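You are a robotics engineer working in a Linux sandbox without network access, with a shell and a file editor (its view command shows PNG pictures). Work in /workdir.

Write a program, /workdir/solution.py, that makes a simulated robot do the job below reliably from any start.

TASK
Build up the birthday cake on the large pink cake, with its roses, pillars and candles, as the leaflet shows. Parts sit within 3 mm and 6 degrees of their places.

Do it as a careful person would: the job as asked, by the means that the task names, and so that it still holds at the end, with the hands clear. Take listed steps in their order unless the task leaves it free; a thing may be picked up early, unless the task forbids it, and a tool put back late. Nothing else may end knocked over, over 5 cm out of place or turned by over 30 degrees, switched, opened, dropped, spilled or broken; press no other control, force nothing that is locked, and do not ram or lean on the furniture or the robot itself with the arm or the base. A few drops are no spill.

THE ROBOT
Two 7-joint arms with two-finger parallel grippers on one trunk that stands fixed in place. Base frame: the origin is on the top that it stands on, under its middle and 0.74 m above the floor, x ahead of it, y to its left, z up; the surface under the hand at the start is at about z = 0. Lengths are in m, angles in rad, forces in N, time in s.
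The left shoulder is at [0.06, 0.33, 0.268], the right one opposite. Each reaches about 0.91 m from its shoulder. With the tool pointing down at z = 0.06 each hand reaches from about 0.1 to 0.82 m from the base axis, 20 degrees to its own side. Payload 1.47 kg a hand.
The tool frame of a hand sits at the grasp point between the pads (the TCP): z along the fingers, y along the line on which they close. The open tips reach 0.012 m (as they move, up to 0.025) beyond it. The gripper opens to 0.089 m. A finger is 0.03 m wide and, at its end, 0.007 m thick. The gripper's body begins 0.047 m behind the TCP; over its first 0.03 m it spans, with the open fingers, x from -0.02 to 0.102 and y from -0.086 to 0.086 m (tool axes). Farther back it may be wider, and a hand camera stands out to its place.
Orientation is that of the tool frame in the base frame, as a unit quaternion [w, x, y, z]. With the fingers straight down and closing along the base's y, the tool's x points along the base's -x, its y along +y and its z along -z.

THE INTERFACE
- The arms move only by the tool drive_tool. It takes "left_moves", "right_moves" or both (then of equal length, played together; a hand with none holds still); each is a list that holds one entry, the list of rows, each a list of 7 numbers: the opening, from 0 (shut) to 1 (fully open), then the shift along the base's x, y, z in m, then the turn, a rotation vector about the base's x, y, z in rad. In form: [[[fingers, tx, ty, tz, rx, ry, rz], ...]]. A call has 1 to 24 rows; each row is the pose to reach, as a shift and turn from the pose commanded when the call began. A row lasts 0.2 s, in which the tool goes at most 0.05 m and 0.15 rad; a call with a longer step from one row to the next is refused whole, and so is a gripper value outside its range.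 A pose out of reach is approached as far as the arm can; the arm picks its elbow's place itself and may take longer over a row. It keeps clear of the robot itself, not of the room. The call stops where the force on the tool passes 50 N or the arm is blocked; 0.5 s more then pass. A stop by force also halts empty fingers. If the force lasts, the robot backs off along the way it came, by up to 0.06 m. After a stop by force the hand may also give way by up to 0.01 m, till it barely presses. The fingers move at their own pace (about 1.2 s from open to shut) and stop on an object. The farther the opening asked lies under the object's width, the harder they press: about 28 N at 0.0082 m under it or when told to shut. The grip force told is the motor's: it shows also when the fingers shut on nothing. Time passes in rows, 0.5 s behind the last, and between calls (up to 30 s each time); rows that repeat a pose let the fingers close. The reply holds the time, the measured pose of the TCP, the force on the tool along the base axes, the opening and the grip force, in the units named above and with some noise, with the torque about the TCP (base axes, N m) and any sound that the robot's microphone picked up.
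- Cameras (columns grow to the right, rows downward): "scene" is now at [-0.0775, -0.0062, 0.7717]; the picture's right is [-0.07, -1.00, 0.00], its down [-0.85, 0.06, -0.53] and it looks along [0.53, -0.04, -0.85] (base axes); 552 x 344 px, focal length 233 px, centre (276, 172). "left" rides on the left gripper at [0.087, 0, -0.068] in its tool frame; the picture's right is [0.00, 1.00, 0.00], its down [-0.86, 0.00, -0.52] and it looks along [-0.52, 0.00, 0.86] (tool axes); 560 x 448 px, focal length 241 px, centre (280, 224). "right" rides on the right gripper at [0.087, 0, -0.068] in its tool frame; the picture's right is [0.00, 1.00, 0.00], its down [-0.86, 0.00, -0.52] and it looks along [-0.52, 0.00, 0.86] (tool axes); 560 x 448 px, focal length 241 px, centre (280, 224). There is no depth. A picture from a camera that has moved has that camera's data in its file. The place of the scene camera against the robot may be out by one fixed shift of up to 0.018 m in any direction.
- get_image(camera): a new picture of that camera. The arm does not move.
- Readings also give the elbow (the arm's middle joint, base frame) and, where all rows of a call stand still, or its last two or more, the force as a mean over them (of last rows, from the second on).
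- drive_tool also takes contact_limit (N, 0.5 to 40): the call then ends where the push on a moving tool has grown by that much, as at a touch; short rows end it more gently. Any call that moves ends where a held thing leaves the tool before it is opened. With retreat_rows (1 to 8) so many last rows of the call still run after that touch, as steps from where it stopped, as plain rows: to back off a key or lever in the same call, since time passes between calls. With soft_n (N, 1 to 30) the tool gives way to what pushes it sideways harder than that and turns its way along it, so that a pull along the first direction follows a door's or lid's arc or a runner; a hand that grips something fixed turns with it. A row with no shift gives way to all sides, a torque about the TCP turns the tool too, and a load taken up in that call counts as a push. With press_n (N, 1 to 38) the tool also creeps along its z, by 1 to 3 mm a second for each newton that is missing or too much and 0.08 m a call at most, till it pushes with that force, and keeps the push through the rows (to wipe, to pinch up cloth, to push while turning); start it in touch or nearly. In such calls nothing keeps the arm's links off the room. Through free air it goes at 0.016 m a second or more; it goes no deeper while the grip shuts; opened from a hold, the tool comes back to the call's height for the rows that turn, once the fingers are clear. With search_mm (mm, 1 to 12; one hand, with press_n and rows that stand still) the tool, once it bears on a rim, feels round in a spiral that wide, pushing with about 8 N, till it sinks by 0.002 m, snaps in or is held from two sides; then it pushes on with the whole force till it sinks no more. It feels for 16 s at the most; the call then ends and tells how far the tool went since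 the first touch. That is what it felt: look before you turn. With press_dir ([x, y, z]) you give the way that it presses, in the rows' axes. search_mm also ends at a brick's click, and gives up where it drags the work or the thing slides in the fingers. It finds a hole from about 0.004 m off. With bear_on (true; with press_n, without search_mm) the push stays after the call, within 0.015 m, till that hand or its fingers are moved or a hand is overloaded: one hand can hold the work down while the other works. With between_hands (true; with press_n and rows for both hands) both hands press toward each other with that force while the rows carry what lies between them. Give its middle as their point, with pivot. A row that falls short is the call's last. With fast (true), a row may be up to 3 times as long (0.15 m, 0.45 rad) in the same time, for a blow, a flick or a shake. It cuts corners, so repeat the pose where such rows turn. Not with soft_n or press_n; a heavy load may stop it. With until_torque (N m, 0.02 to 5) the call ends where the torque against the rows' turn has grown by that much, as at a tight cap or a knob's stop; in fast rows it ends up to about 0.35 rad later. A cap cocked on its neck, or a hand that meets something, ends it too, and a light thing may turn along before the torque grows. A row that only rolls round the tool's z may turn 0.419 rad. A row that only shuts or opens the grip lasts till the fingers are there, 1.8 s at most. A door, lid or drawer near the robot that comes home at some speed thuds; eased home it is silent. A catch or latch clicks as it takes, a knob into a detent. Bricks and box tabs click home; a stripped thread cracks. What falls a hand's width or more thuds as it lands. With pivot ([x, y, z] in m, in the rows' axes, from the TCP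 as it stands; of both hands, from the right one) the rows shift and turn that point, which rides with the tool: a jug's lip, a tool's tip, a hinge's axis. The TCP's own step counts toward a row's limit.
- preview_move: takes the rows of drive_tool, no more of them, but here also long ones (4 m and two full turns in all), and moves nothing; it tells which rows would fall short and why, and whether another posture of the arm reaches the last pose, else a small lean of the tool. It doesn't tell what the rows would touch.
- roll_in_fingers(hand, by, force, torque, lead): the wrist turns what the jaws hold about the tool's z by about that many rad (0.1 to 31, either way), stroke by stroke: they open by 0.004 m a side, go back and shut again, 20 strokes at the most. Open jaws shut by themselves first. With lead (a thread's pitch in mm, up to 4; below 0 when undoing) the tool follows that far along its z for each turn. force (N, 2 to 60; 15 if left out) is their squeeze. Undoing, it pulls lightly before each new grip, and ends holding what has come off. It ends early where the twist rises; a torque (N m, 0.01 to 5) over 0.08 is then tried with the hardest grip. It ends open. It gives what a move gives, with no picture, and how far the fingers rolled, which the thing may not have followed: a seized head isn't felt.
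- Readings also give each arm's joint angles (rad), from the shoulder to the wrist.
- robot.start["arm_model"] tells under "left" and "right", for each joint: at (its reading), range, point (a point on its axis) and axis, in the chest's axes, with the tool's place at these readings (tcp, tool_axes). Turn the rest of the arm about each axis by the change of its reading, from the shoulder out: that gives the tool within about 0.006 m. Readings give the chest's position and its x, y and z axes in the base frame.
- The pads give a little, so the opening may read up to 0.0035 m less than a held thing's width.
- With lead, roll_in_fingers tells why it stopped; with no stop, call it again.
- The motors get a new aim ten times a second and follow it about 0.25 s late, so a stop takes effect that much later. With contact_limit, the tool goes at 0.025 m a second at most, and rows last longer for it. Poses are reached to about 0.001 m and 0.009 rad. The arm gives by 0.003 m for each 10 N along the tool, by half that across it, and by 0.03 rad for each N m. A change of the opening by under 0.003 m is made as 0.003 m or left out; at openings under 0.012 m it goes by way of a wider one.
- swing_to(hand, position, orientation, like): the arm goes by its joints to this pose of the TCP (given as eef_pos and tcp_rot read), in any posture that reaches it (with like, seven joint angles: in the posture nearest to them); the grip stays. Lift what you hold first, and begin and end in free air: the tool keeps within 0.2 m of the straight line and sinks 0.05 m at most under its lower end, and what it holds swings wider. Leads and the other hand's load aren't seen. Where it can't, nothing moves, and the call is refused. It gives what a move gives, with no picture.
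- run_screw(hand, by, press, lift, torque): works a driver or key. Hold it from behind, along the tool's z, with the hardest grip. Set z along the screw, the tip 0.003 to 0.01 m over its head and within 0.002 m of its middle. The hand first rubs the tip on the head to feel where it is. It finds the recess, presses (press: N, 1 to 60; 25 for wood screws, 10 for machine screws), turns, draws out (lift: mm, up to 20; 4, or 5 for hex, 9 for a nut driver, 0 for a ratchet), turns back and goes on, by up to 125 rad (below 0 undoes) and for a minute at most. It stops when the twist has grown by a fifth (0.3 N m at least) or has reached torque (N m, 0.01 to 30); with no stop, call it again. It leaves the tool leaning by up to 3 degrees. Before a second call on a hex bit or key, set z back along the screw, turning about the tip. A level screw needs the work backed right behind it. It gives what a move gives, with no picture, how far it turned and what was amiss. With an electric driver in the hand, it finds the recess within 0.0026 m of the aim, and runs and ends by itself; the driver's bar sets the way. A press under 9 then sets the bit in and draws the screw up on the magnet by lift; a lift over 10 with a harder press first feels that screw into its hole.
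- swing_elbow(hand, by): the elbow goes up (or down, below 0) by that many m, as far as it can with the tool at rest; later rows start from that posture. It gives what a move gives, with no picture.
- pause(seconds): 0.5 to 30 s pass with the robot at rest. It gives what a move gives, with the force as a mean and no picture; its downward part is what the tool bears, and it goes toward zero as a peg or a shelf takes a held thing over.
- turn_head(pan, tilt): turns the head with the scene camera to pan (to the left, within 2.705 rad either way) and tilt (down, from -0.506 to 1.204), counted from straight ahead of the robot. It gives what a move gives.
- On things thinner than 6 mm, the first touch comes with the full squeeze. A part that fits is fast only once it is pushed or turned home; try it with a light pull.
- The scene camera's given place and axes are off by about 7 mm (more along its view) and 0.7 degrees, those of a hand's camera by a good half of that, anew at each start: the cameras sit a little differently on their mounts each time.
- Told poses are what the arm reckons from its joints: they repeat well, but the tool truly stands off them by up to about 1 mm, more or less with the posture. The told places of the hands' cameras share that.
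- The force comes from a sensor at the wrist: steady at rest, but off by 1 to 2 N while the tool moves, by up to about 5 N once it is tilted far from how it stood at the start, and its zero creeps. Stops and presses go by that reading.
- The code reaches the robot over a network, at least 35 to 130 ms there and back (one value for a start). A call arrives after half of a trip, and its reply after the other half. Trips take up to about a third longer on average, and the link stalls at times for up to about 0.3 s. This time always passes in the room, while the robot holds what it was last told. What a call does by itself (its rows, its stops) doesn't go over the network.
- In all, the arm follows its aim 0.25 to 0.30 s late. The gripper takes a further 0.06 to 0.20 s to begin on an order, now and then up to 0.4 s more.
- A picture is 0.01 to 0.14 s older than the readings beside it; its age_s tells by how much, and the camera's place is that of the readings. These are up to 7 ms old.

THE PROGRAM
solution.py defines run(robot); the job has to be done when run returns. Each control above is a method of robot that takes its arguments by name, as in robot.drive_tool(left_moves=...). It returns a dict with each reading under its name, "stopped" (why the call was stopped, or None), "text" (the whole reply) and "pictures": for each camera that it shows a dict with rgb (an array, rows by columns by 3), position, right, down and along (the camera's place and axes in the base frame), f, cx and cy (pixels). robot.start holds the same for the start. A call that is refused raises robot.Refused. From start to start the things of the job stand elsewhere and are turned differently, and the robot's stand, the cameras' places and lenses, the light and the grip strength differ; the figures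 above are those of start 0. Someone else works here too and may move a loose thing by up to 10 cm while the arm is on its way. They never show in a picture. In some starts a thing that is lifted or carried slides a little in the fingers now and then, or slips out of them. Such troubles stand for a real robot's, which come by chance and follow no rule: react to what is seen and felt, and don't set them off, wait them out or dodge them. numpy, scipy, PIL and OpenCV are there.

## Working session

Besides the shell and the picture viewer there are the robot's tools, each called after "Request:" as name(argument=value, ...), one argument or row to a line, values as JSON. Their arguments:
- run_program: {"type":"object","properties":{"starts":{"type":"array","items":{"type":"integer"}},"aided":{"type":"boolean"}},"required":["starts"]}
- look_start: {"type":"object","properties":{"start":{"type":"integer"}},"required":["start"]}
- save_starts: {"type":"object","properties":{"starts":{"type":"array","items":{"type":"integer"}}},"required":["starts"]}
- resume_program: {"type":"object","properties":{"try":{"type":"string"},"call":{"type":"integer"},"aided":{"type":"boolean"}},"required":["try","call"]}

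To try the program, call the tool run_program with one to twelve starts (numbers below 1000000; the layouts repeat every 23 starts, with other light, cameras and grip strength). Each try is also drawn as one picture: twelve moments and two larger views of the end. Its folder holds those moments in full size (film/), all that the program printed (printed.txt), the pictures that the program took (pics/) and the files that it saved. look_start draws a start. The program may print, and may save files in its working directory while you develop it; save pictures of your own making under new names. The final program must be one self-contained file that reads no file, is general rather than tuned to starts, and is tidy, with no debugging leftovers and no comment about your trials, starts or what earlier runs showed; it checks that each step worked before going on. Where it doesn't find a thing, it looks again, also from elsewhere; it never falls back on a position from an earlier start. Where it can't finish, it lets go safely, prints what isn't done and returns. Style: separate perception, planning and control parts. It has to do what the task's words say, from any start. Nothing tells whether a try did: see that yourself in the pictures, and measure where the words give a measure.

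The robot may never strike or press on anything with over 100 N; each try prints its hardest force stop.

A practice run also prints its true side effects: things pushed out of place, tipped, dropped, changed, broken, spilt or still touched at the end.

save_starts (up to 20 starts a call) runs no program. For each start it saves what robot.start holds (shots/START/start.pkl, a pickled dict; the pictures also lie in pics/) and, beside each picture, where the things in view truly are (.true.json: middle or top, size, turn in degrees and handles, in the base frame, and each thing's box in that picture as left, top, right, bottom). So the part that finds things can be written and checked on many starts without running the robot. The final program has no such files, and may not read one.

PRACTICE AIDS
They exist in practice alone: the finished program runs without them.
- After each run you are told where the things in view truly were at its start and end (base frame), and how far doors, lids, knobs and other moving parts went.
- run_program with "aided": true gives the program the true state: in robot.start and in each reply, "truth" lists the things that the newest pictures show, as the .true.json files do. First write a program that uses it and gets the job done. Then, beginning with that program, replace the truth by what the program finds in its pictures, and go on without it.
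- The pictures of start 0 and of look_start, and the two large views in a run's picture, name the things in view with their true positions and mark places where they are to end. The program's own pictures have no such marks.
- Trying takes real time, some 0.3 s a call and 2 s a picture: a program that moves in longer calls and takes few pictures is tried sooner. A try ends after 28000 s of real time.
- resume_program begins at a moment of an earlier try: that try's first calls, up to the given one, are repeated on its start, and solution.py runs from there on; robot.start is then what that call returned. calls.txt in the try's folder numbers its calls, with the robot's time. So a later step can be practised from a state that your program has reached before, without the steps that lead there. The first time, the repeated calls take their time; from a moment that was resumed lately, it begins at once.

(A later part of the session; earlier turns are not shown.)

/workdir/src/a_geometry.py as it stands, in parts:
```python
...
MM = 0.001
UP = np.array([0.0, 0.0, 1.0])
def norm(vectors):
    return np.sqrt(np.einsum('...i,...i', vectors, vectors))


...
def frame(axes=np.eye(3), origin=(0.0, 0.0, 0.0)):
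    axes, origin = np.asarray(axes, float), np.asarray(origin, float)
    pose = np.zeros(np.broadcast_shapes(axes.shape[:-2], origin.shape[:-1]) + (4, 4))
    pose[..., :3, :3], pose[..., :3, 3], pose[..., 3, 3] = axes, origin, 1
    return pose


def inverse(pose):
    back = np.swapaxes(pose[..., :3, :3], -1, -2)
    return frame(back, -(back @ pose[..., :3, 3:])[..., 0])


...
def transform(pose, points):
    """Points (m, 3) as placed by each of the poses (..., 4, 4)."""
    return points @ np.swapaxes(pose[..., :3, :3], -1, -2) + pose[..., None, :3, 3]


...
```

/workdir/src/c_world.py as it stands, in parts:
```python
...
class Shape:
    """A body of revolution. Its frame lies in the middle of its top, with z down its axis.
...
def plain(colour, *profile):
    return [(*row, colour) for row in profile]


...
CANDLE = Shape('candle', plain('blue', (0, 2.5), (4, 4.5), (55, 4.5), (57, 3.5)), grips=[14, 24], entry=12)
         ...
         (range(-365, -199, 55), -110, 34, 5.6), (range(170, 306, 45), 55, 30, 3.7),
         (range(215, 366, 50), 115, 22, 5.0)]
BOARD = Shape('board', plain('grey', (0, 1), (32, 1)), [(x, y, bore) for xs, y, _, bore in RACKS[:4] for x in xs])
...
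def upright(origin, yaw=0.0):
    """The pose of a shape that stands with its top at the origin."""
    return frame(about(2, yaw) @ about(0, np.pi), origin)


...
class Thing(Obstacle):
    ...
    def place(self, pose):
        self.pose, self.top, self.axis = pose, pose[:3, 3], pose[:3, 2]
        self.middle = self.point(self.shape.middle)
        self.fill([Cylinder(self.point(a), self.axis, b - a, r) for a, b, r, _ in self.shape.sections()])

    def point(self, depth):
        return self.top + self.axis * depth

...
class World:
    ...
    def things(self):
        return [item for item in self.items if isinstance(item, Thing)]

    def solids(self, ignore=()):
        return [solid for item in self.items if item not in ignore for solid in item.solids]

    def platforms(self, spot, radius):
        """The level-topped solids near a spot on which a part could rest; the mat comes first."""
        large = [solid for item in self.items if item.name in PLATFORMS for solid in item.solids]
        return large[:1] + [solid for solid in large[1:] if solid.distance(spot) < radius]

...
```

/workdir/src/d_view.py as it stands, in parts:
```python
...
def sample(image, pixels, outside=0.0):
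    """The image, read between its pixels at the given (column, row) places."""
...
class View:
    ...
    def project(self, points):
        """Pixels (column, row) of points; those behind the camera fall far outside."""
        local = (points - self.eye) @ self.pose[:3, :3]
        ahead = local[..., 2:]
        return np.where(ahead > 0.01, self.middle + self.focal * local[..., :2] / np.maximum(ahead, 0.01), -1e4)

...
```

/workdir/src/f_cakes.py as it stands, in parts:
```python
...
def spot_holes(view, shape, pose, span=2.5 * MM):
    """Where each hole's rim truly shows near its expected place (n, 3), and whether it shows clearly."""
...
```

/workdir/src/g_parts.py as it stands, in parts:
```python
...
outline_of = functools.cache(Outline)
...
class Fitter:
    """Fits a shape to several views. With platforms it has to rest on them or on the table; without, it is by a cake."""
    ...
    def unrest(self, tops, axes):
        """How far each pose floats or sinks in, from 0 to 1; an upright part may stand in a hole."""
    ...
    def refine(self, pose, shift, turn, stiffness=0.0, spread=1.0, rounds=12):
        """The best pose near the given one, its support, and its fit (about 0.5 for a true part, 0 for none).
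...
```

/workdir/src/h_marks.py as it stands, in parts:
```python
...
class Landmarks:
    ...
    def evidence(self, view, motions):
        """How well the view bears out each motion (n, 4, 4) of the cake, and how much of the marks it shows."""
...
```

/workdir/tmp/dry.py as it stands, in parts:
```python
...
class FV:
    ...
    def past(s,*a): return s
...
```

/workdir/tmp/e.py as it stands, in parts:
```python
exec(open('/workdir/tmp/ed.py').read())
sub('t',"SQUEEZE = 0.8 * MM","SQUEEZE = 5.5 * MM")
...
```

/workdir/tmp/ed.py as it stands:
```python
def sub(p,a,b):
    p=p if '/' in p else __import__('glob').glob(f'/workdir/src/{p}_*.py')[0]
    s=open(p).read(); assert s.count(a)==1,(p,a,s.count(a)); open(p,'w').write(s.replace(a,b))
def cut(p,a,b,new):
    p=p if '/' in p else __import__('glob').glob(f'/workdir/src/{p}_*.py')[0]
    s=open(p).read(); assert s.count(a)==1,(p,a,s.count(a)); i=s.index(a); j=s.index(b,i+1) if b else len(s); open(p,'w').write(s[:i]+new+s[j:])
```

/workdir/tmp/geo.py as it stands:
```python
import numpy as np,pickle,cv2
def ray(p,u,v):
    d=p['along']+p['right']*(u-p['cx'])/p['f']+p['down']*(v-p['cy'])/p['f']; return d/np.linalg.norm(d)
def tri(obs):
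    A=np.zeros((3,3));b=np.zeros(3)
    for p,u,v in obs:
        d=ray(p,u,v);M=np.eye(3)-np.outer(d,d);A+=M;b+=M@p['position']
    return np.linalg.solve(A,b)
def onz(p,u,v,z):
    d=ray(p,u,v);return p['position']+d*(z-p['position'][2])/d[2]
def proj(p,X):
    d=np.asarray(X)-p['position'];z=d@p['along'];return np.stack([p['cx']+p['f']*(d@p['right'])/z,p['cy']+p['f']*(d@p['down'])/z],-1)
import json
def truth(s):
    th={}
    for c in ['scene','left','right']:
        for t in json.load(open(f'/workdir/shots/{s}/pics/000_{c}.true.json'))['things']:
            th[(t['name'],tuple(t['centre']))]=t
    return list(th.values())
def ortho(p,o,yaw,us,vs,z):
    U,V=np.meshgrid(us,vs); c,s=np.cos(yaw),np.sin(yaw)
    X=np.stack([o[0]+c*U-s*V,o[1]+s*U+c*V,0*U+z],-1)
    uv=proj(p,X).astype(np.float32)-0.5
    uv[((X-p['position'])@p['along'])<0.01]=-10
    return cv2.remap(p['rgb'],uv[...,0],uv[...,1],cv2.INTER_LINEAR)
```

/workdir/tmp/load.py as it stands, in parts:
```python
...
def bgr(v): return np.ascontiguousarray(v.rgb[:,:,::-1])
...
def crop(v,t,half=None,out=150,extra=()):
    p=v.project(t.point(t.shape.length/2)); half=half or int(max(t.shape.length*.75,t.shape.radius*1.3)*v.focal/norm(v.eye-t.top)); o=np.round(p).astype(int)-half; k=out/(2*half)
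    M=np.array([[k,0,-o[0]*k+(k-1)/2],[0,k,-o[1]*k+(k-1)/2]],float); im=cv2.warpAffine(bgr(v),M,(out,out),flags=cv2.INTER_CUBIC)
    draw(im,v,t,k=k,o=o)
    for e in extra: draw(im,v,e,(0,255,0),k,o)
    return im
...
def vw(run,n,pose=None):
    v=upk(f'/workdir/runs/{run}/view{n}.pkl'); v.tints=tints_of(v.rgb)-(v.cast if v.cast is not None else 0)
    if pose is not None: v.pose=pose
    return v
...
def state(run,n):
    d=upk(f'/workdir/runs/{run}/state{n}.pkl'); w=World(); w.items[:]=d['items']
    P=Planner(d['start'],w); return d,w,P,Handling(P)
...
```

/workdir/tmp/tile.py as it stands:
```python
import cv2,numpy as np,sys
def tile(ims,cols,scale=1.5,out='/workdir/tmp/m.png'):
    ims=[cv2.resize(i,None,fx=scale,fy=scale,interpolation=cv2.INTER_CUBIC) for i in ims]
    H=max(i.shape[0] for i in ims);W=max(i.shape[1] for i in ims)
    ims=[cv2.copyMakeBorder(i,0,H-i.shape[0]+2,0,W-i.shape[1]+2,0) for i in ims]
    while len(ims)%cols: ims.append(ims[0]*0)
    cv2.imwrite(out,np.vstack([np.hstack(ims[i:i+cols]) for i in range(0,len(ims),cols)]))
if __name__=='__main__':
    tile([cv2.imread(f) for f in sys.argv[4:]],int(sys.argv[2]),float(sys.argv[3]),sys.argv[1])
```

```bash
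cd /workdir; cat tmp/lg.sh; ls runs | tail -30; grep -n '^\*\|^!!\|^==' runs/017_start3/log.txt | awk -F: '$1>330' | cut -c1-170 | tail -120
```

```text
# usage: lg.sh run from to
awk -v a=$2 -v b=$3 '/^   #/{n=substr($1,2)+0} n>=a && n<=b' /workdir/runs/$1/log.txt | grep -vE ' pause | get_image |^\* found' | sed -E 's/ q=\[[^]]*\]//g;s/rt=[0-9]* cpu=[0-9.]* t=[0-9.]* *//;s/drive_tool/drv/;s/contact_limit/cl/;s/ +/ /g;s/stopped in row ([0-9]+).*changed by/r\1/;s/swing_to (left|right) err=[^]]*\] dq=[0-9.]*/sw \1/' | cut -c1-${4:-150}
010_start2
010_start7
011_start0
011_start1
011_start11
011_start13
011_start18
011_start19
011_start2
011_start3
011_start4
011_start6
011_start7
011_start9
012_start0
013_start0
013_start19
013_start3
013_start4
014_start0
014_start1
014_start19
014_start3
014_start4
014_start5
014_start6
014_start7
015_start3
016_start3
017_start3
442:!! TROUBLE Lost a large cake is missing
443:== STATE 781 holder 1 t=1168.3 rt=734
444:* inspect holder at [ 0.431 -0.031  0.194] err [-0.9 -0.1 -2.5] tilt 0/0
451:* found holder [0.48]
452:*   -> at [ 0.432 -0.031  0.195] err [ 0.4 -0.2 -0.9] tilt 0/0 [784, 787]
453:* plan holder r b0 t0 w31 c0.8 > r b0 t0 w25 c1.7
459:* check at [ 0.432 -0.031  0.195] err [ 0.4 -0.3 -0.8] tilt 0/0 792
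474:* offset right 802 [ 7.9 -0.4 -2.6] 0.5 d=0.16 el=59
475:* offset left 806 [4.9 0.9 3.4] 0.43 d=0.15 el=40
476:* held at [ 0.423 -0.029  0.233] err [0.4 1.3 0.4] tilt 5/0 fit 0.42 moved [ 0.5 -0.2  0.8] 4.5
483:* offset right 809 [0.4 0.6 0.2] 0.49 d=0.16 el=63
484:* offset left 812 [0.1 0.  0. ] 0.51 d=0.15 el=40
485:* held at [ 0.432 -0.031  0.234] err [-0.6  1.5  0.5] tilt 3/5 fit 0.44 moved [-0.6 -0.4 -0.6] 2.7
490:* pressed, short 0.1
497:* offset right 821 [-0.9 -1.7 -0.4] 0.33 d=0.19 el=68
498:* offset left 822 [-4.  -0.  -3.3] 0.27 d=0.15 el=40
499:* height -3.0 0.22
500:* SEATED holder at [ 0.43  -0.032  0.195] err [-3.2  1.5 -0.9] tilt 0/0
501:== STATE 822 candle 4 t=1223.7 rt=820
502:* inspect candle at [0.287 0.308 0.039] err [ 1.3 -0.3 -0.2] tilt 0/0
509:* found candle [0.2  0.01]
510:*   -> at [0.285 0.307 0.038] err [-0.7 -0.9 -1. ] tilt 0/0 [825, 828]
511:* plan candle l b10 t10 w24 c0.4 > l b10 t10 w18 c0.4
516:* check at [0.286 0.307 0.038] err [-35.8  35.3  -1. ] tilt 0/0 832
532:* offset left 843 [ 1.7 -0.8 -1.4] 0.4 d=0.16 el=53
533:* offset right 847 [ 1.5 -0.9  1.8] 0.41 d=0.15 el=40
534:* held at [ 0.494 -0.029  0.257] err [ 102.1 -231.5  218.3] tilt 1/0 fit 0.15 moved [ 4.2 -0.3 -2.4] 0.9
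542:* pressed, short 0.1
549:* offset left 859 [ 0.8  0.3 -0.3] 0.35 d=0.18 el=59
550:* offset right 860 [0.6 0.3 0.8] 0.42 d=0.15 el=39
551:* height -0.2 -0.38
555:* offset left 863 [ 0.1 -0.1  0.1] 0.34 d=0.19 el=46
556:* height -3.0 -0.35
560:* offset right 866 [-0.2  0.5 -0.2] 0.41 d=0.19 el=45
561:* height 1.3 -0.34
565:!! TROUBLE Lost a candle is missing
576:* found candle [0.6]
577:== STATE 879 candle 4 t=1298.9 rt=949
578:* inspect candle at [ 0.63  -0.049  0.015] err [ 238.5 -251.   -24. ] tilt 90/0
586:* found candle [0.53]
587:*   -> at [ 0.631 -0.049  0.015] err [-0.1 -0.1 -0.2] tilt 90/90 [882, 886]
588:* inspect candle at [0.393 0.201 0.038] err [-238.5  249.7   23.1] tilt 0/90
596:* found candle [0.24]
597:*   -> at [0.392 0.201 0.038] err [-0.1 -0.6 -1. ] tilt 0/0 [890, 893]
598:* plan candle l b0 t0 w24 c0.3 > l b0 t0 w18 c0.3
603:* check at [0.392 0.201 0.038] err [-0.  -0.6 -1. ] tilt 0/0 897
618:* offset left 908 [ 0.5 -0.3  0. ] 0.41 d=0.16 el=58
619:* offset right 911 [ 0.1 -0.5 -0.3] 0.48 d=0.15 el=40
620:* held at [ 0.493 -0.03   0.26 ] err [-0.5  0.6 -1. ] tilt 2/0 fit 0.22 moved [-1.   0.  -0.1] 1.8
625:* pressed, short 0.2
632:* offset left 920 [0.3 0.2 0.2] 0.33 d=0.18 el=63
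633:* offset right 921 [ 0.1 -0.3 -0.3] 0.44 d=0.15 el=40
634:* height -3.0 0.14
639:* offset left 925 [ 0.2 -0.8  0.6] 0.26 d=0.19 el=46
640:* height -2.0 0.19
641:* SEATED candle at [ 0.494 -0.033  0.228] err [-0.9 -1.2 -0.9] tilt 0/0
642:== STATE 925 candle 3 t=1364.6 rt=1046
643:* inspect candle at [0.323 0.272 0.038] err [ 0.7  0.2 -0.8] tilt 0/0
650:* found candle [0.19]
651:*   -> at [0.32  0.272 0.038] err [-1.8  0.3 -0.9] tilt 0/0 [928, 931]
652:* plan candle l b0 t0 w24 c0.3 > l b0 t0 w18 c0.3
657:* check at [0.32  0.272 0.038] err [-1.8  0.3 -0.9] tilt 0/0 935
672:* offset left 945 [ 0.7  1.2 -0. ] 0.31 d=0.17 el=60
673:* offset right 949 [-0.1  0.8  0.1] 0.4 d=0.15 el=40
674:* held at [ 0.463 -0.005  0.261] err [-0.8 -0.5  0.3] tilt 0/0 fit 0.21 moved [-0.8 -1.6  0.8] 0.7
680:* pressed, short -0.4
686:* MOVED small white cake [ 0.462 -0.031  0.17 ] [ 0.465 -0.032  0.17 ] 0 None
688:* offset left 959 [-0.4  0.4  0.3] 0.29 d=0.19 el=64
689:* offset right 960 [ 0.2 -0.1  0.2] 0.4 d=0.15 el=40
690:* height -1.7 0.26
691:* SEATED candle at [ 0.464 -0.002  0.228] err [-0.9 -0.3 -0.9] tilt 0/0
692:== STATE 960 candle 2 t=1416.8 rt=1137
693:* inspect candle at [0.357 0.236 0.039] err [-0.1 -0.9  0.2] tilt 0/0
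701:* found candle [0.21]
702:*   -> at [0.357 0.236 0.038] err [-0.2 -0.5 -0.8] tilt 3/0 [964, 967]
703:* plan candle l b0 t3 w24 c0.3 > l b0 t0 w18 c0.4
708:!! TROUBLE Lost a candle is missing
718:* found candle [ 0.17 -0.93 -1.36]
725:* found candle [ 0.17 -0.72 -0.91]
751:* found candle [ 0.11  0.04 -0.25 -0.31]
764:* found candle [ 0.15 -0.28 -0.33]
777:* found candle [ 0.16 -0.28 -1.07]
778:== STATE 1035 candle 2 t=1545.2 rt=1325
779:!! TROUBLE Lost a candle is missing
790:* found candle []
798:* found candle [-0.62 -0.82 -0.87 -0.93]
824:* found candle [0.35]
825:== STATE 1077 candle 2 t=1611.6 rt=1432
826:* inspect candle at [0.357 0.237 0.04 ] err [-138.   268.8 -187.8] tilt 0/0
833:* found candle [0.22]
834:*   -> at [0.357 0.238 0.038] err [-138.3  269.5 -189.9] tilt 0/0 [1080, 1083]
835:* plan candle l b10 t10 w24 c0.2 > l b10 t10 w18 c-0.1
840:* check at [0.356 0.237 0.038] err [-1.1 -0.1 -0.7] tilt 0/0 1087
856:* offset left 1099 [-0.   0.1 -0. ] 0.32 d=0.16 el=53
857:* offset right 1102 [0.8 0.3 0.2] 0.49 d=0.15 el=40
858:* held at [ 0.465 -0.06   0.258] err [-0.1  0.9 -0.7] tilt 1/0 fit 0.20 moved [ 1.   1.9 -0.1] 1.4
863:* pressed, short -0.2
870:* offset left 1111 [-0.3 -0.4  0.3] 0.27 d=0.18 el=60
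871:* offset right 1112 [0.5 0.2 0.1] 0.43 d=0.15 el=40
872:* height -1.0 0.21
873:* SEATED candle at [ 0.465 -0.062  0.228] err [-0.7  0.9 -0.9] tilt 0/0
874:== STATE 1112 candle 1 t=1665.6 rt=1514
875:!! TROUBLE Setback no way to take a candle
876:== STATE 1112 candle 1 t=1665.6 rt=1517
877:!! TROUBLE Setback no way to take a candle
878:== STATE 1112 candle 1 t=1665.6 rt=1520
879:!! TROUBLE Setback no way to take a candle
880:== STATE 1112 candle 1 t=1665.6 rt=1523
881:!! TROUBLE Setback no way to take a candle
882:== STATE 1112 candle 1 t=1665.6 rt=1526
883:!! TROUBLE Setback no way to take a candle
884:== STATE 1112 candle 1 t=1665.6 rt=1529
885:!! TROUBLE Setback no way to take a candle
886:== STATE 1112 candle 1 t=1665.6 rt=1532
887:!! TROUBLE Setback no way to take a candle
888:== STATE 1112 candle 1 t=1665.6 rt=1536
889:!! TROUBLE Setback no way to take a candle
890:== STATE 1112 candle 1 t=1665.6 rt=1539
891:!! TROUBLE Setback no way to take a candle
892:== STATE 1112 candle 1 t=1665.6 rt=1542
```

```bash
cd /workdir; cat tmp/load.py tmp/t21.py tmp/t24.py tmp/t36.py tmp/sum.py
```

```text
import glob,pickle,time,sys,json
exec(''.join(open(f).read() for f in sorted(glob.glob('/workdir/src/[a-x]_*.py'))))
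np.set_printoptions(precision=4,suppress=True,linewidth=170)
sys.path.insert(0,'/workdir/tmp')
from tile import tile
from geo import truth
def start(s): return pickle.load(open(f'/workdir/shots/{s}/start.pkl','rb'))
def data(path):
    d=pickle.load(open(path,'rb')); V=[]
    for x in d['views']:
        v=View.__new__(View); v.__dict__.update(x); V.append(v); v.tints=tints_of(v.rgb)
        v.robot=[Box(p,h) if n=='Box' else Ball(p[:3,3],h) for n,p,h in v.robot] if isinstance(v.robot,list) else []
    d['views']=V; return d
def bgr(v): return np.ascontiguousarray(v.rgb[:,:,::-1])
SURV={int(p.split('start')[1].split('/')[0]):p for p in glob.glob('/workdir/runs/011_start*/data.pkl')}
def alltruth(d,s=None):
    T={}
    for v in d['views']:
        for t in v.truth or []: T[(t['name'],tuple(t['centre']))]=t
    return list(T.values())
def readtool(v):
    i=0 if v.hand=='left' else 1; n=len(v.robot)//2
    return v.robot[i*n+17].pose@inverse(hand_boxes(0.0888)[0][0].pose)
def calibrated(s):
    import os
    d=data(SURV[s]); V=[v for v in d['views'] if v.hand]; f=f'/workdir/tmp/cal{s}.pkl'
    for v in V: v.tool=frame(v.tool[:3,:3],readtool(v)[:3,3])
    if not os.path.exists(f):
        S=[v.past() for v in V]
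        pose,m,ok=calibrate(S,find_pink_disc(S,d['mat']))
        for v in V: v.pose=v.tool@m[v.hand]
        if not first_hole_is_red([v.past() for v in V],pose): pose=pose@frame(about(2,np.pi))
        pickle.dump((pose,m),open(f,'wb'))
    d['cake'],d['mounts']=pickle.load(open(f,'rb'))
    for v in V: v.pose=v.tool@d['mounts'][v.hand]
    d['hand']=V; d['scenes']=[View(d['start']['pictures']['scene']),d['views'][-1]]; d['truth']=alltruth(d)
    return d

def laid(s):
    d=calibrated(s); board,lf,casts=pickle.load(open(f'/workdir/tmp/lay{s}.pkl','rb'))
    for v in d['hand']: v.tints=v.tints-casts[v.hand].astype(np.float32)
    w=World(); w.items.pop(); w.add(board_at(board)); w.add(leaflet_at(lf)); w.add(Thing(BIG_CAKE,d['cake']))
    c=transform(board,STAND_PLACE[None])[0]*[1,1,0]+UP*0.093
    sp,fit=match_holes([v.past() for v in d['hand']],SMALL_CAKE,upright(c),0.02,np.radians(np.arange(0,90,1.0)))
    w.add(Thing(SMALL_CAKE,sp)); d.update(world=w,board=board,leaflet=lf,small=sp,smallfit=fit); return d
KEY={'red rose':'red sugar','yellow rose':'yellow sugar','pillar':'pillar','holder':'holder','candle':'twist','plate':'separator'}
def centre(t): return t.point((0.039 if t.shape is PLATE else t.shape.length)/2)
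def match(t,T):
    c=centre(t); T=[x for x in T if KEY[t.name] in x['name']]
    if not T: return None,np.ones(3),0
    x=min(T,key=lambda x:norm(c-x['centre'])); return x,c-x['centre'],np.degrees(angle_between(t.axis,-UP))-x['tilt']
def draw(im,v,t,col=(255,0,255),k=1,o=(0,0)):
    ol=outline_of(t.shape); tw=v.eye-t.top; i=int(round(angle_between(tw,t.axis)/ol.STEP))
    for p in v.project(t.top+ol.points[i,:48]@axes_along(t.axis,tw).T): cv2.circle(im,tuple(np.round(((p-o+.5)*k-.5)*16).astype(int)),12,col,-1,cv2.LINE_AA,4)
def crop(v,t,half=None,out=150,extra=()):
    p=v.project(t.point(t.shape.length/2)); half=half or int(max(t.shape.length*.75,t.shape.radius*1.3)*v.focal/norm(v.eye-t.top)); o=np.round(p).astype(int)-half; k=out/(2*half)
    M=np.array([[k,0,-o[0]*k+(k-1)/2],[0,k,-o[1]*k+(k-1)/2]],float); im=cv2.warpAffine(bgr(v),M,(out,out),flags=cv2.INTER_CUBIC)
    draw(im,v,t,k=k,o=o)
    for e in extra: draw(im,v,e,(0,255,0),k,o)
    return im
_dev=open('/workdir/tmp/dev.py').read()
SHAPES={s.name:s for s in (PLATE,*ROSES.values(),CANDLE,PILLAR,HOLDER,BIG_CAKE,SMALL_CAKE,FOOT,BOARD)}
class Upk(pickle.Unpickler):
    def persistent_load(s,p): return SHAPES[p[1]] if p[0]=='shape' else globals()[p[1]] if p[0]=='class' else None
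def upk(p): return Upk(open(p,'rb')).load()
def vw(run,n,pose=None):
    v=upk(f'/workdir/runs/{run}/view{n}.pkl'); v.tints=tints_of(v.rgb)-(v.cast if v.cast is not None else 0)
    if pose is not None: v.pose=pose
    return v
def views_of(run): return sorted(int(p.split('view')[1][:-4]) for p in glob.glob(f'/workdir/runs/{run}/view*.pkl'))
def state(run,n):
    d=upk(f'/workdir/runs/{run}/state{n}.pkl'); w=World(); w.items[:]=d['items']
    P=Planner(d['start'],w); return d,w,P,Handling(P)
def desc(m): return None if m is None else f'{m.hand[0]} {"E" if abs(m.hold[1,2])>.7 else "b"}{np.degrees(np.arctan2(m.hold[0,2],m.hold[2,2])):.0f} t{np.degrees(angle_between(m.tool[:3,2],-UP)):.0f} w{m.opening*1000:.0f} c{m.cost:.1f}'
exec(open('/workdir/tmp/load.py').read())
rows=[]
for a in sys.argv[1:]:
    run,n=a.split(':'); d=upk(f'/workdir/runs/{run}/held{n}.pkl'); row=[]
    for k,p in d['views']:
        v=vw(run,k,p); t=Thing(d['shape'],d['prior']); half=int(max(t.shape.length*.95,t.shape.radius*1.3)*v.focal/norm(v.eye-t.top))
        row.append(crop(v,t,half,300,[Thing(d['shape'],d['pose'])]))
    rows.append(np.hstack(row))
if len(rows)%2: rows.append(rows[0]*0)
cv2.imwrite('/workdir/tmp/m.png',np.vstack([np.hstack(rows[i:i+2]) for i in range(0,len(rows),2)]))
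exec(open('/workdir/tmp/t22.py').read().replace("if __name__=='__main__':","if 0:"))
rng=np.random.default_rng(1)
def fit2(shape,views,pose,tool,random,stiff,margin):
    fitter=Fitter(shape,views,random)
    pad=tool[:3,3]+tool[:3,2]*(finger_reach(0.02)-8*MM); pad=pose[:3,3]+pose[:3,2]*np.clip((pad-pose[:3,3])@pose[:3,2],0,shape.length)
    sl=grid(np.radians(np.arange(-36,37,4)),*[np.arange(-3,4)*2*MM]*2)
    turns=rotation(np.outer(sl[:,0],tool[:3,1]))
    tops=pad+turns@(pose[:3,3]-pad)+sl[:,1:]@tool[:3,[0,2]].T
    sc=fitter.support(tops,turns@pose[:3,2],1.6)[0]-0.01*norm(sl/[.15,3*MM,3*MM])**2*.3
    i=sc.argmax(); slid=frame(turns[i]@pose[:3,:3],tops[i])
    a=fitter.refine(pose,0.8*MM,(0.03,0.015),stiff); b=fitter.refine(slid,1*MM,(0.04,0.015),stiff/2)
    r=b if b[1]>a[1]+margin else a
    return r[0],r[2],b[1]-a[1]
C=[]
for name,d,V,x in cases():
    t=Thing(d['shape'],d['prior'])
    if x['tilt']<=2 and norm((centre(t)-x['centre']))<1.5*MM: C.append((name,d,[v.past([s for i in d['items'] for s in i.solids]) for v in V],x,t))
print(len(C))
for NEAR in eval(sys.argv[1]):
    e0=[];e1=[];g0=[];f=[];bad=[]; rng=np.random.default_rng(1)
    for name,d,V,x,t in C:
        sh=t.shape; tool=V[0].tool; tip=lambda p:p[:3,3]+p[:3,2]*sh.length
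        ref=np.array(x['centre'])-UP*sh.length/2
        p,fit,g=fit2(sh,V,t.pose,tool,rng,.02,.06); e0.append([norm((tip(p)-ref)[:2])*1000,np.degrees(angle_between(p[:3,2],-UP))]); g0.append(g); f.append(fit)
        for k in range(3):
            pad=t.point(.01); R=rotation(tool[:3,1]*rng.choice([-1,1])*rng.uniform(.1,.4)); dx=tool[:3,[0,2]]@rng.normal(0,2*MM,2)
            q=frame(R@t.pose[:3,:3],pad+R@(t.top-pad)+dx)
            p,fit,g=fit2(sh,V,q,tool,rng,.02,.06); e1.append([norm((tip(p)-ref)[:2])*1000,np.degrees(angle_between(p[:3,2],-UP))])
            if e1[-1][0]>2: bad.append(f'{name[9:]}:{e1[-1][0]:.0f}/{g:.2f}')
    print(NEAR,'true',np.round(np.percentile(e0,[50,90,100],axis=0).T,1).tolist(),'gain',np.round(np.percentile(g0,[50,90,100]),2),'fit',np.round(np.percentile(f,[0,10,50]),2),'slid',np.round(np.percentile(e1,[50,90,100],axis=0).T,1).tolist(),*bad)
exec(open('/workdir/tmp/load.py').read())
run=sys.argv[1]; ims=[]
for n in map(int,sys.argv[2:]):
    v=vw(run,n); ims.append(bgr(v))
cv2.imwrite('/workdir/tmp/m.png',np.hstack(ims))
import sys,re,glob
for f in sorted(glob.glob(f'/workdir/runs/{sys.argv[1]}_start*/log.txt'),key=lambda p:int(p.split('start')[1].split('/')[0])):
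    if len(sys.argv)>2 and f.split('start')[1].split('/')[0] not in sys.argv[2:]: continue
    out=[];n=0;last=None;rep=0
    for l in open(f):
        m=re.match(r'   #(\d+)',l); w=None
        if m:
            n=m.group(1)
            if 'STOPPED' in l and 'contact_limit' not in l: w='HARDSTOP'
            elif 'STOPPED' in l: w='touch'+re.search(r'limit=([\d]+)',l).group(1)
        elif 'REFUSED' in l: w='refused'
        elif l.startswith('!! TROUBLE'): w='['+l[11:].strip()[:46]+']'
        elif l.startswith('* plan') and '> None' in l: w='lay'
        elif l.startswith('* SEATED'):
            k=l.split()[2]; w=k[0] if k not in('plate',) else 'PLATE'
        elif l.startswith('* TAMP'): w='tamp'
        elif l.startswith('* MOVED'): w='MOVED('+l.split()[2]+')'
        elif l.startswith('* held'):
            m=re.search(r'err \[(.*?)\] tilt (\d+)/(\d+) fit ([-\d.]+)',l)
            if m:
                e=max(abs(float(x)) for x in m.group(1).split())
                if e>1.6 or int(m.group(2))>5 or int(m.group(3))>5 or float(m.group(4))<.2: w=f'held({e},{m.group(2)}/{m.group(3)},{m.group(4)})'
        elif l.startswith('Traceback'): w='END'
        elif l.startswith('* NOTE'): w=l[7:].strip()
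        if w:
            if len(w)==1 or w=='PLATE': out.append(w)
            elif w in [o.split('@')[0] for o in out[-3:]] and w[0]=='[': out[-1]+='+'
            else: out.append(f'{w}@{n}')
    print(f.split('/')[-2][9:]+':',' '.join(out))
```

```bash
cd /workdir; bash tmp/lg.sh 017_start3 830 860 130 | cut -c1-130 | head -40; cat > tmp/t37.py <<'E'
exec(open('/workdir/tmp/load.py').read())
run='017_start3'; rows=[]
def cr(n,p,half=40):
    v=vw(run,n); q=np.round(v.project(np.array(p))).astype(int); M=np.array([[250/2/half,0,-(q[0]-half)*250/2/half],[0,250/2/half,-(q[1]-half)*250/2/half]]); return cv2.warpAffine(bgr(v),M,(250,250),flags=cv2.INTER_CUBIC)
a=[cr(n,(.357,.236,.045),50) for n in (964,967,971)]+[cr(n,(.494,-.029,.257),60) for n in (843,847)]
b=[cr(n,(.493,-.03,.26),60) for n in (908,911)]+[cr(n,(.494,-.033,.235),60) for n in (920,921,925)]
cv2.imwrite('/workdir/tmp/m.png',np.vstack([np.hstack(a),np.hstack(b)]))
E
python3 tmp/t37.py
```

```text
 #830 sw left p=[0.2936, 0.3175, 0.1272] F=[-0.4, -0.2, -0.2] w=0.0248
* check at [0.286 0.307 0.038] err [-35.8 35.3 -1. ] tilt 0/0 832
 #833 drv left n=3 d=[ -2.9 -4.4 -32.9] p=[0.2903, 0.3127, 0.0938] F=[-0.3, -0.1, -0.1] w=0.0248
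 #834 drv cl=4.0 left n=8 d=[ -2. -2.6 -21.3] p=[0.2886, 0.3108, 0.0724] F=[-0.37, -0.09, -0.19] w=0.0248
 #835 drv left n=1 d=[0. 0. 0.] p=[0.2889, 0.3109, 0.0725] F=[-0.44, -0.14, -0.16] w=0.0088
 #836 drv cl=14.0 left n=3 d=[ 0. 0. 15.] p=[0.2887, 0.3106, 0.0869] F=[-0.3, -0.2, -0.2] w=0.0088
 #837 drv left n=3 d=[-0.4 -0.5 30.6] p=[0.2881, 0.3099, 0.1178] F=[-0.5, 0.0, -0.3] w=0.0088
 #839 sw right p=[0.4027, -0.2602, 0.4197] F=[-0.1, 0.1, 0.5] w=0.0248
 #840 sw left p=[0.4927, -0.0334, 0.3201] F=[-0.8, -0.1, -0.5] w=0.0088
 #841 drv left n=4 d=[ 0.1 0.8 -25.5] p=[0.4936, -0.0314, 0.2933] F=[-0.3, -0.1, -0.3] w=0.0088
 #844 sw right p=[0.4679, -0.2111, 0.3176] F=[0.5, -0.3, 0.5] w=0.0248
 #845 sw right p=[0.4304, -0.1026, 0.2571] F=[0.3, -0.3, 0.9] w=0.0248
* offset left 843 [ 1.7 -0.8 -1.4] 0.4 d=0.16 el=53
* offset right 847 [ 1.5 -0.9 1.8] 0.41 d=0.15 el=40
* held at [ 0.494 -0.029 0.257] err [ 102.1 -231.5 218.3] tilt 1/0 fit 0.15 moved [ 4.2 -0.3 -2.4] 0.9
 #848 drv left n=5 d=[ -0.9 -2.2 -13.2] p=[0.4925, -0.0339, 0.2808] F=[-0.36, -0.11, -0.27] w=0.0088
 #849 drv left n=3 d=[ 0. 0.1 -0.9] p=[0.4926, -0.0339, 0.2798] F=[-0.35, -0.14, -0.21] w=0.0088
 #850 drv cl=3.0 left n=10 d=[-0.1 0.1 -7.1] p=[0.4923, -0.0338, 0.2741] F=[-0.9, -0.4, 2.0] w=0.0088
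 #851 drv cl=14.0 left n=9 d=[ 0. 0. -9.2] p=[0.4922, -0.0344, 0.2662] F=[-1.33, -0.01, 4.42] w=0.0088
 #852 drv cl=11.58 left n=3 d=[ 0. 0. -1.3] p=[0.4919, -0.0343, 0.2656] F=[-1.54, -0.08, 4.73] w=0.0088
 #853 drv cl=11.27 left n=3 d=[ 0. 0. -0.7] p=[0.492, -0.0344, 0.265] F=[-1.96, -0.07, 5.8] w=0.0088
 #854 drv left n=1 d=[0. 0. 2.2] p=[0.4916, -0.034, 0.2657] F=[-1.2, -0.2, 3.5] w=0.0088
* pressed, short 0.1
 #855 drv left n=1 d=[0. 0. 0.] p=[0.4926, -0.0336, 0.2637] F=[-0.58, -0.23, 0.53] w=0.0176
 #856 drv left n=4 d=[ 0. 0. 15.] p=[0.4925, -0.0336, 0.2785] F=[-0.6, 0.0, -0.4] w=0.0176 {'heard': 'thud'}
 #857 drv left n=2 d=[ 0. -0.2 43.4] p=[0.4921, -0.0342, 0.3223] F=[-0.4, -0.1, -0.1] w=0.0176
* offset left 859 [ 0.8 0.3 -0.3] 0.35 d=0.18 el=59
* offset right 860 [0.6 0.3 0.8] 0.42 d=0.15 el=39
* height -0.2 -0.38
```

View /workdir/tmp/m.png

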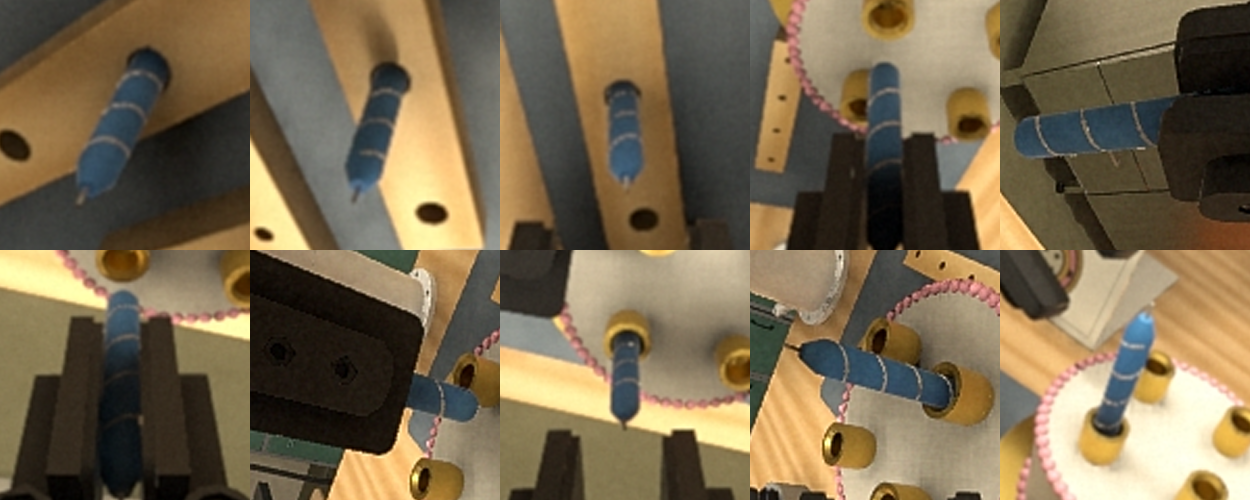

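```bash
cd /workdir; cat > tmp/t37.py <<'E'
exec(open('/workdir/tmp/load.py').read())
run='017_start3'
d,w,P,H=state(run,960)
c=min([t for t in w.things() if t.shape is CANDLE],key=lambda t:norm(t.top[:2]-[.357,.236]))
v=vw(run,964); x=min([t for t in v.truth if 'twist' in t['name']],key=lambda t:norm(np.array(t['centre'])-c.middle)); print(x)
c.place(upright(np.array(x['centre'])+UP*CANDLE.length/2))
ims=[]
for n in (964,967,971):
    v=vw(run,n).past(w.solids([c])); ims.append(crop(v,c,45,400))
    print(outline_of(CANDLE).evidence(v,c.top[None],c.axis[None],1.0), sample(v.tints,v.project(c.point(.02)[None])))
cv2.imwrite('/workdir/tmp/m.png',np.hstack(ims))
E
python3 tmp/t37.py; bash tmp/lg.sh 017_start3 911 918 130;  bash tmp/lg.sh 017_start3 949 956 130
```

```text
{'name': 'blue twist candle', 'centre': [0.357, 0.237, 0.039], 'size': [0.009, 0.009, 0.057], 'yaw': 135.0, 'tilt': 0, 'foot_top_z': [0.01, 0.067]}
(array([0.2115]), array([0.8942])) [[ 4.2685 -0.3654  0.2261]]
(array([0.1012]), array([0.8771])) [[ 4.1408 -0.316   0.1816]]
(array([0.0847]), array([0.768])) [[ 4.5329 -0.1503  0.1445]]
* offset left 908 [ 0.5 -0.3 0. ] 0.41 d=0.16 el=58
* offset right 911 [ 0.1 -0.5 -0.3] 0.48 d=0.15 el=40
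* held at [ 0.493 -0.03 0.26 ] err [-0.5 0.6 -1. ] tilt 2/0 fit 0.22 moved [-1. 0. -0.1] 1.8
 #912 drv left n=5 d=[ 1.5 -0.7 -16. ] p=[0.4945, -0.0319, 0.2652] F=[-0.36, -0.31, -0.31] w=0.0088
 #913 drv left n=3 d=[ 0.4 -0. -0.9] p=[0.4957, -0.0319, 0.2642] F=[-0.45, -0.39, -0.13] w=0.0088
 #914 drv cl=3.0 left n=10 d=[-0.8 -0. -7.1] p=[0.4948, -0.0322, 0.2573] F=[-0.6, -0.3, -0.5] w=0.0088
 #915 drv cl=14.0 left n=8 d=[ 0. 0. -8.] p=[0.4946, -0.0319, 0.2495] F=[-0.52, 0.2, 0.84] w=0.0088
* pressed, short 0.2
 #916 drv left n=1 d=[0. 0. 0.] p=[0.4943, -0.0321, 0.2492] F=[-0.39, -0.22, 0.06] w=0.0176
 #917 drv left n=3 d=[ 0. 0. 15.] p=[0.4943, -0.032, 0.2642] F=[-0.5, -0.3, -0.3] w=0.0176
 #918 drv left n=2 d=[ 0.6 0.1 42.1] p=[0.4946, -0.0319, 0.3062] F=[-0.6, -0.1, -0.6] w=0.0176
* offset left 945 [ 0.7 1.2 -0. ] 0.31 d=0.17 el=60
* offset right 949 [-0.1 0.8 0.1] 0.4 d=0.15 el=40
* held at [ 0.463 -0.005 0.261] err [-0.8 -0.5 0.3] tilt 0/0 fit 0.21 moved [-0.8 -1.6 0.8] 0.7
 #950 drv left n=5 d=[ 1.3 1.9 -17.2] p=[0.4651, -0.0013, 0.2783] F=[-0.63, -0.46, -0.28] w=0.0088
 #951 drv left n=4 d=[ 0. 0.2 -1.2] p=[0.465, -0.0011, 0.2772] F=[-0.49, -0.41, -0.17] w=0.0088
 #952 drv cl=3.0 left n=11 d=[ 0.1 0. -7.3] p=[0.4651, -0.0011, 0.27] F=[-0.5, -0.5, -0.2] w=0.0088
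 #953 drv cl=14.0 left n=8 d=[ 0. 0. -7.9] p=[0.4649, -0.0015, 0.2629] F=[-1.51, -0.59, 1.43] w=0.0088
 #954 drv cl=12.370000000000001 left n=3 d=[ 0. 0. -0.8] p=[0.4649, -0.0012, 0.2617] F=[-1.22, -0.34, 2.56] w=0.0088
* pressed, short -0.4
 #955 drv left n=1 d=[0. 0. 0.] p=[0.465, -0.0013, 0.2608] F=[-0.58, -0.42, 0.61] w=0.0176
 #956 drv left n=4 d=[ 0. 0. 15.] p=[0.465, -0.0014, 0.2761] F=[-0.5, -0.5, -0.2] w=0.0176
```

View /workdir/tmp/m.png

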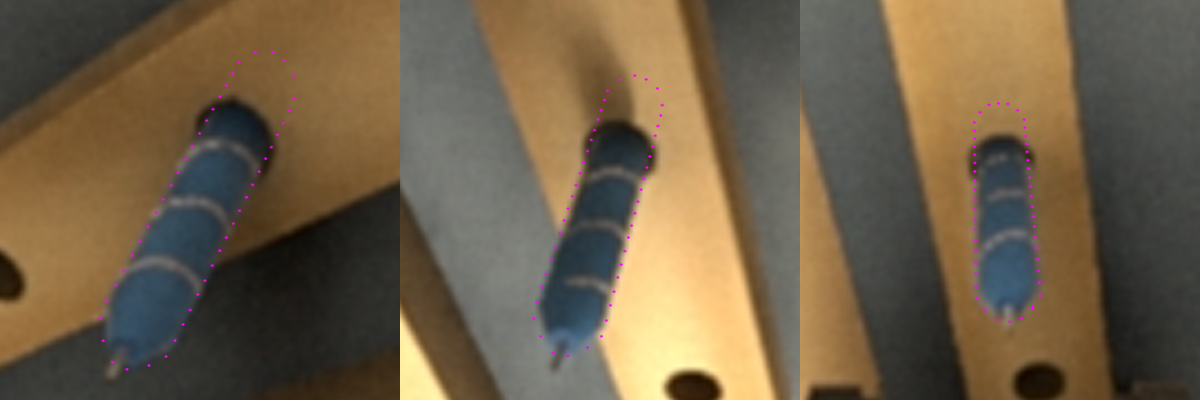

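```bash
cd /workdir; cat > tmp/t37.py <<'E'
exec(open('/workdir/tmp/load.py').read())
run='017_start3'
d,w,P,H=state(run,960)
c=min([t for t in w.things() if t.shape is CANDLE],key=lambda t:norm(t.top[:2]-[.357,.236]))
B=d['scout']['board']
V=[vw(run,n).past(w.solids([c])) for n in (964,967,971)]
# rack height from empty holes
for h in np.arange(18,34,2):
    sh=Shape('x',plain('grey',(0,1),(1,1)),[(x,115,5.0) for x in (215,265,315,365)])
    pose=B@frame(origin=(0,0,(32-h)*MM)); out=[]
    for v in V:
        v2=copy.copy(v); v2.screen=v.screen*0+9
        pl,cl=spot_holes(v2,sh,pose,4*MM); out.append(np.round((pl-transform(pose,sh.holes))[cl][:,:2]*1000,1).tolist())
    print(h,out)
F=Fitter(CANDLE,V,np.random.default_rng(0),w.platforms(c.middle,.08))
p,s,f=F.refine(upright(c.top),2*MM,0); print(p[:3,3],f,F.unrest(p[None,:3,3],p[None,:3,2]))
for v in V: print(outline_of(CANDLE).evidence(v,p[None,:3,3],p[None,:3,2],1.0))
print([ (s.centre,s.half) for s in w.items[0].solids][-2], transform(inverse(B),c.top[None]))
E
python3 tmp/t37.py
```

```text
18 [[[-3.1, -0.1]], [[0.5, -3.9], [-0.7, -2.9]], [[-1.3, 1.8]]]
20 [[[-2.3, -0.0], [-3.3, 1.1]], [[0.2, -2.8], [-0.7, -2.2]], [[-1.1, 1.4], [-2.2, 2.4]]]
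22 [[[-1.5, 0.1], [-2.0, 0.9]], [[1.2, -3.4], [-0.1, -1.5], [-0.5, -1.4]], [[-0.8, 1.0], [-1.6, 1.7]]]
24 [[[-0.7, 0.2], [-0.7, 0.6], [-1.9, 1.0], [-2.6, 1.4]], [[0.7, -1.9], [-0.4, -0.3], [-0.4, -0.6]], [[-0.6, 0.6], [-0.9, 0.9], [-1.6, 1.6], [-2.1, 2.1]]]
26 [[[0.1, 0.3], [0.6, 0.2], [0.0, 0.1], [-0.2, 0.0]], [[-0.2, -0.0], [-0.7, 0.9], [-0.2, 0.2]], [[-0.3, 0.2], [-0.2, 0.1], [-0.5, 0.3], [-0.6, 0.4]]]
28 [[[0.9, 0.4], [1.9, -0.2], [1.9, -0.8], [2.2, -1.4]], [[-1.1, 1.8], [-1.0, 2.1], [-0.1, 1.0]], [[-0.1, -0.3], [0.4, -0.7], [0.7, -1.0], [1.0, -1.4]]]
30 [[[1.8, 0.5], [3.2, -0.6]], [[-1.1, 3.1], [0.1, 1.8]], [[0.2, -0.7], [1.1, -1.6], [1.8, -2.3]]]
32 [[[2.6, 0.5]], [[0.3, 2.6]], [[0.5, -1.1], [1.8, -2.4]]]
[0.3561 0.2366 0.0667] 0.18117043964785248 [0.]
(array([0.3108]), array([0.8771]))
(array([0.0764]), array([0.8771]))
(array([0.1455]), array([0.7533]))
(array([0.3397, 0.2546, 0.011 ]), array([0.093 , 0.0145, 0.011 ])) [[ 0.2647  0.1141 -0.0357]]
```

```bash
cd /workdir; python3 - <<'E'
exec(open('/workdir/tmp/ed.py').read())
sub('c','115, 22, 5.0)','115, 26, 5.0)')
E
ls runs/017_start3/held*; python3 tmp/t21.py $(for f in runs/017_start3/held*; do n=${f##*held}; echo 017_start3:${n%.pkl}; done | tail -8)
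```

```text
runs/017_start3/held1102.pkl
runs/017_start3/held544.pkl
runs/017_start3/held550.pkl
runs/017_start3/held559.pkl
runs/017_start3/held568.pkl
runs/017_start3/held577.pkl
runs/017_start3/held614.pkl
runs/017_start3/held650.pkl
runs/017_start3/held656.pkl
runs/017_start3/held689.pkl
runs/017_start3/held727.pkl
runs/017_start3/held765.pkl
runs/017_start3/held806.pkl
runs/017_start3/held812.pkl
runs/017_start3/held847.pkl
runs/017_start3/held911.pkl
runs/017_start3/held949.pkl
```

View /workdir/tmp/m.png

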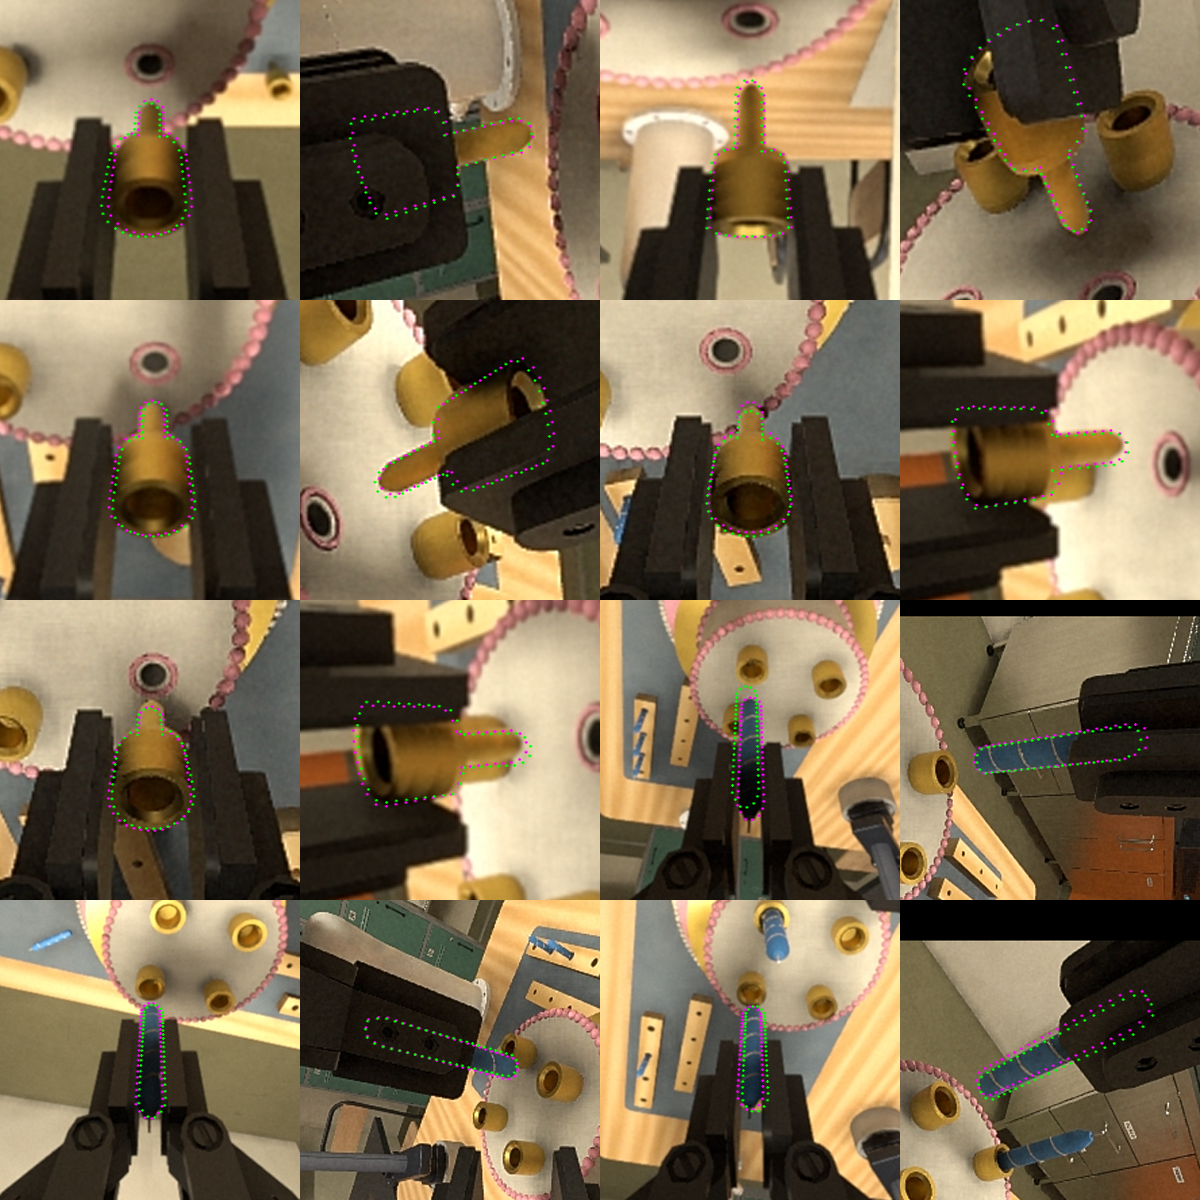

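```bash
cd /workdir; cat tmp/t22.py | head -20; ls runs/*/held*.pkl | cut -d/ -f2 | uniq -c
```

```text
exec(open('/workdir/tmp/load.py').read())
def cases():
    for p in sorted(glob.glob('/workdir/runs/01[3-9]_start*/held*.pkl')):
        run=p.split('/')[-2]; d=upk(p); V=[vw(run,k,q) for k,q in d['views']]
        T=[x for x in V[-1].truth if KEY[d['shape'].name] in x['name']]; t=Thing(d['shape'],d['prior'])
        if not T: continue
        x=min(T,key=lambda x:norm(centre(t)-x['centre']))
        yield run+':'+p.split('held')[1][:-4],d,V,x
if __name__=='__main__':
  for name,d,V,x in cases():
    t=Thing(d['shape'],d['prior']); e=(centre(t)-x['centre'])*1000
    if x['tilt']>2: continue
    out=[]
    for v in V:
        v=v.past([s for i in d['items'] for s in i.solids])
        P=t.top+np.outer(np.linspace(.62,.9,6)*t.shape.length if t.shape is not PILLAR else np.linspace(.2,.9,12)*.072,t.axis)
        ok=v.sees(P,6*MM)&((angle_between(v.eye-t.top,t.axis)<2.2))
        H=t.point(.008)[None]
        if ok.any(): out.append(np.round(np.median(sample(v.tints,v.project(P[ok])),0),2))
    v=V[0]; k=v.screen if hasattr(v,'screen') else None
      2 012_start0
     14 013_start0
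      7 013_start19
     12 013_start3
      5 013_start4
      9 014_start0
     13 014_start1
     12 014_start19
     12 014_start3
     30 014_start4
      6 014_start5
     13 014_start6
      9 014_start7
     17 017_start3
```

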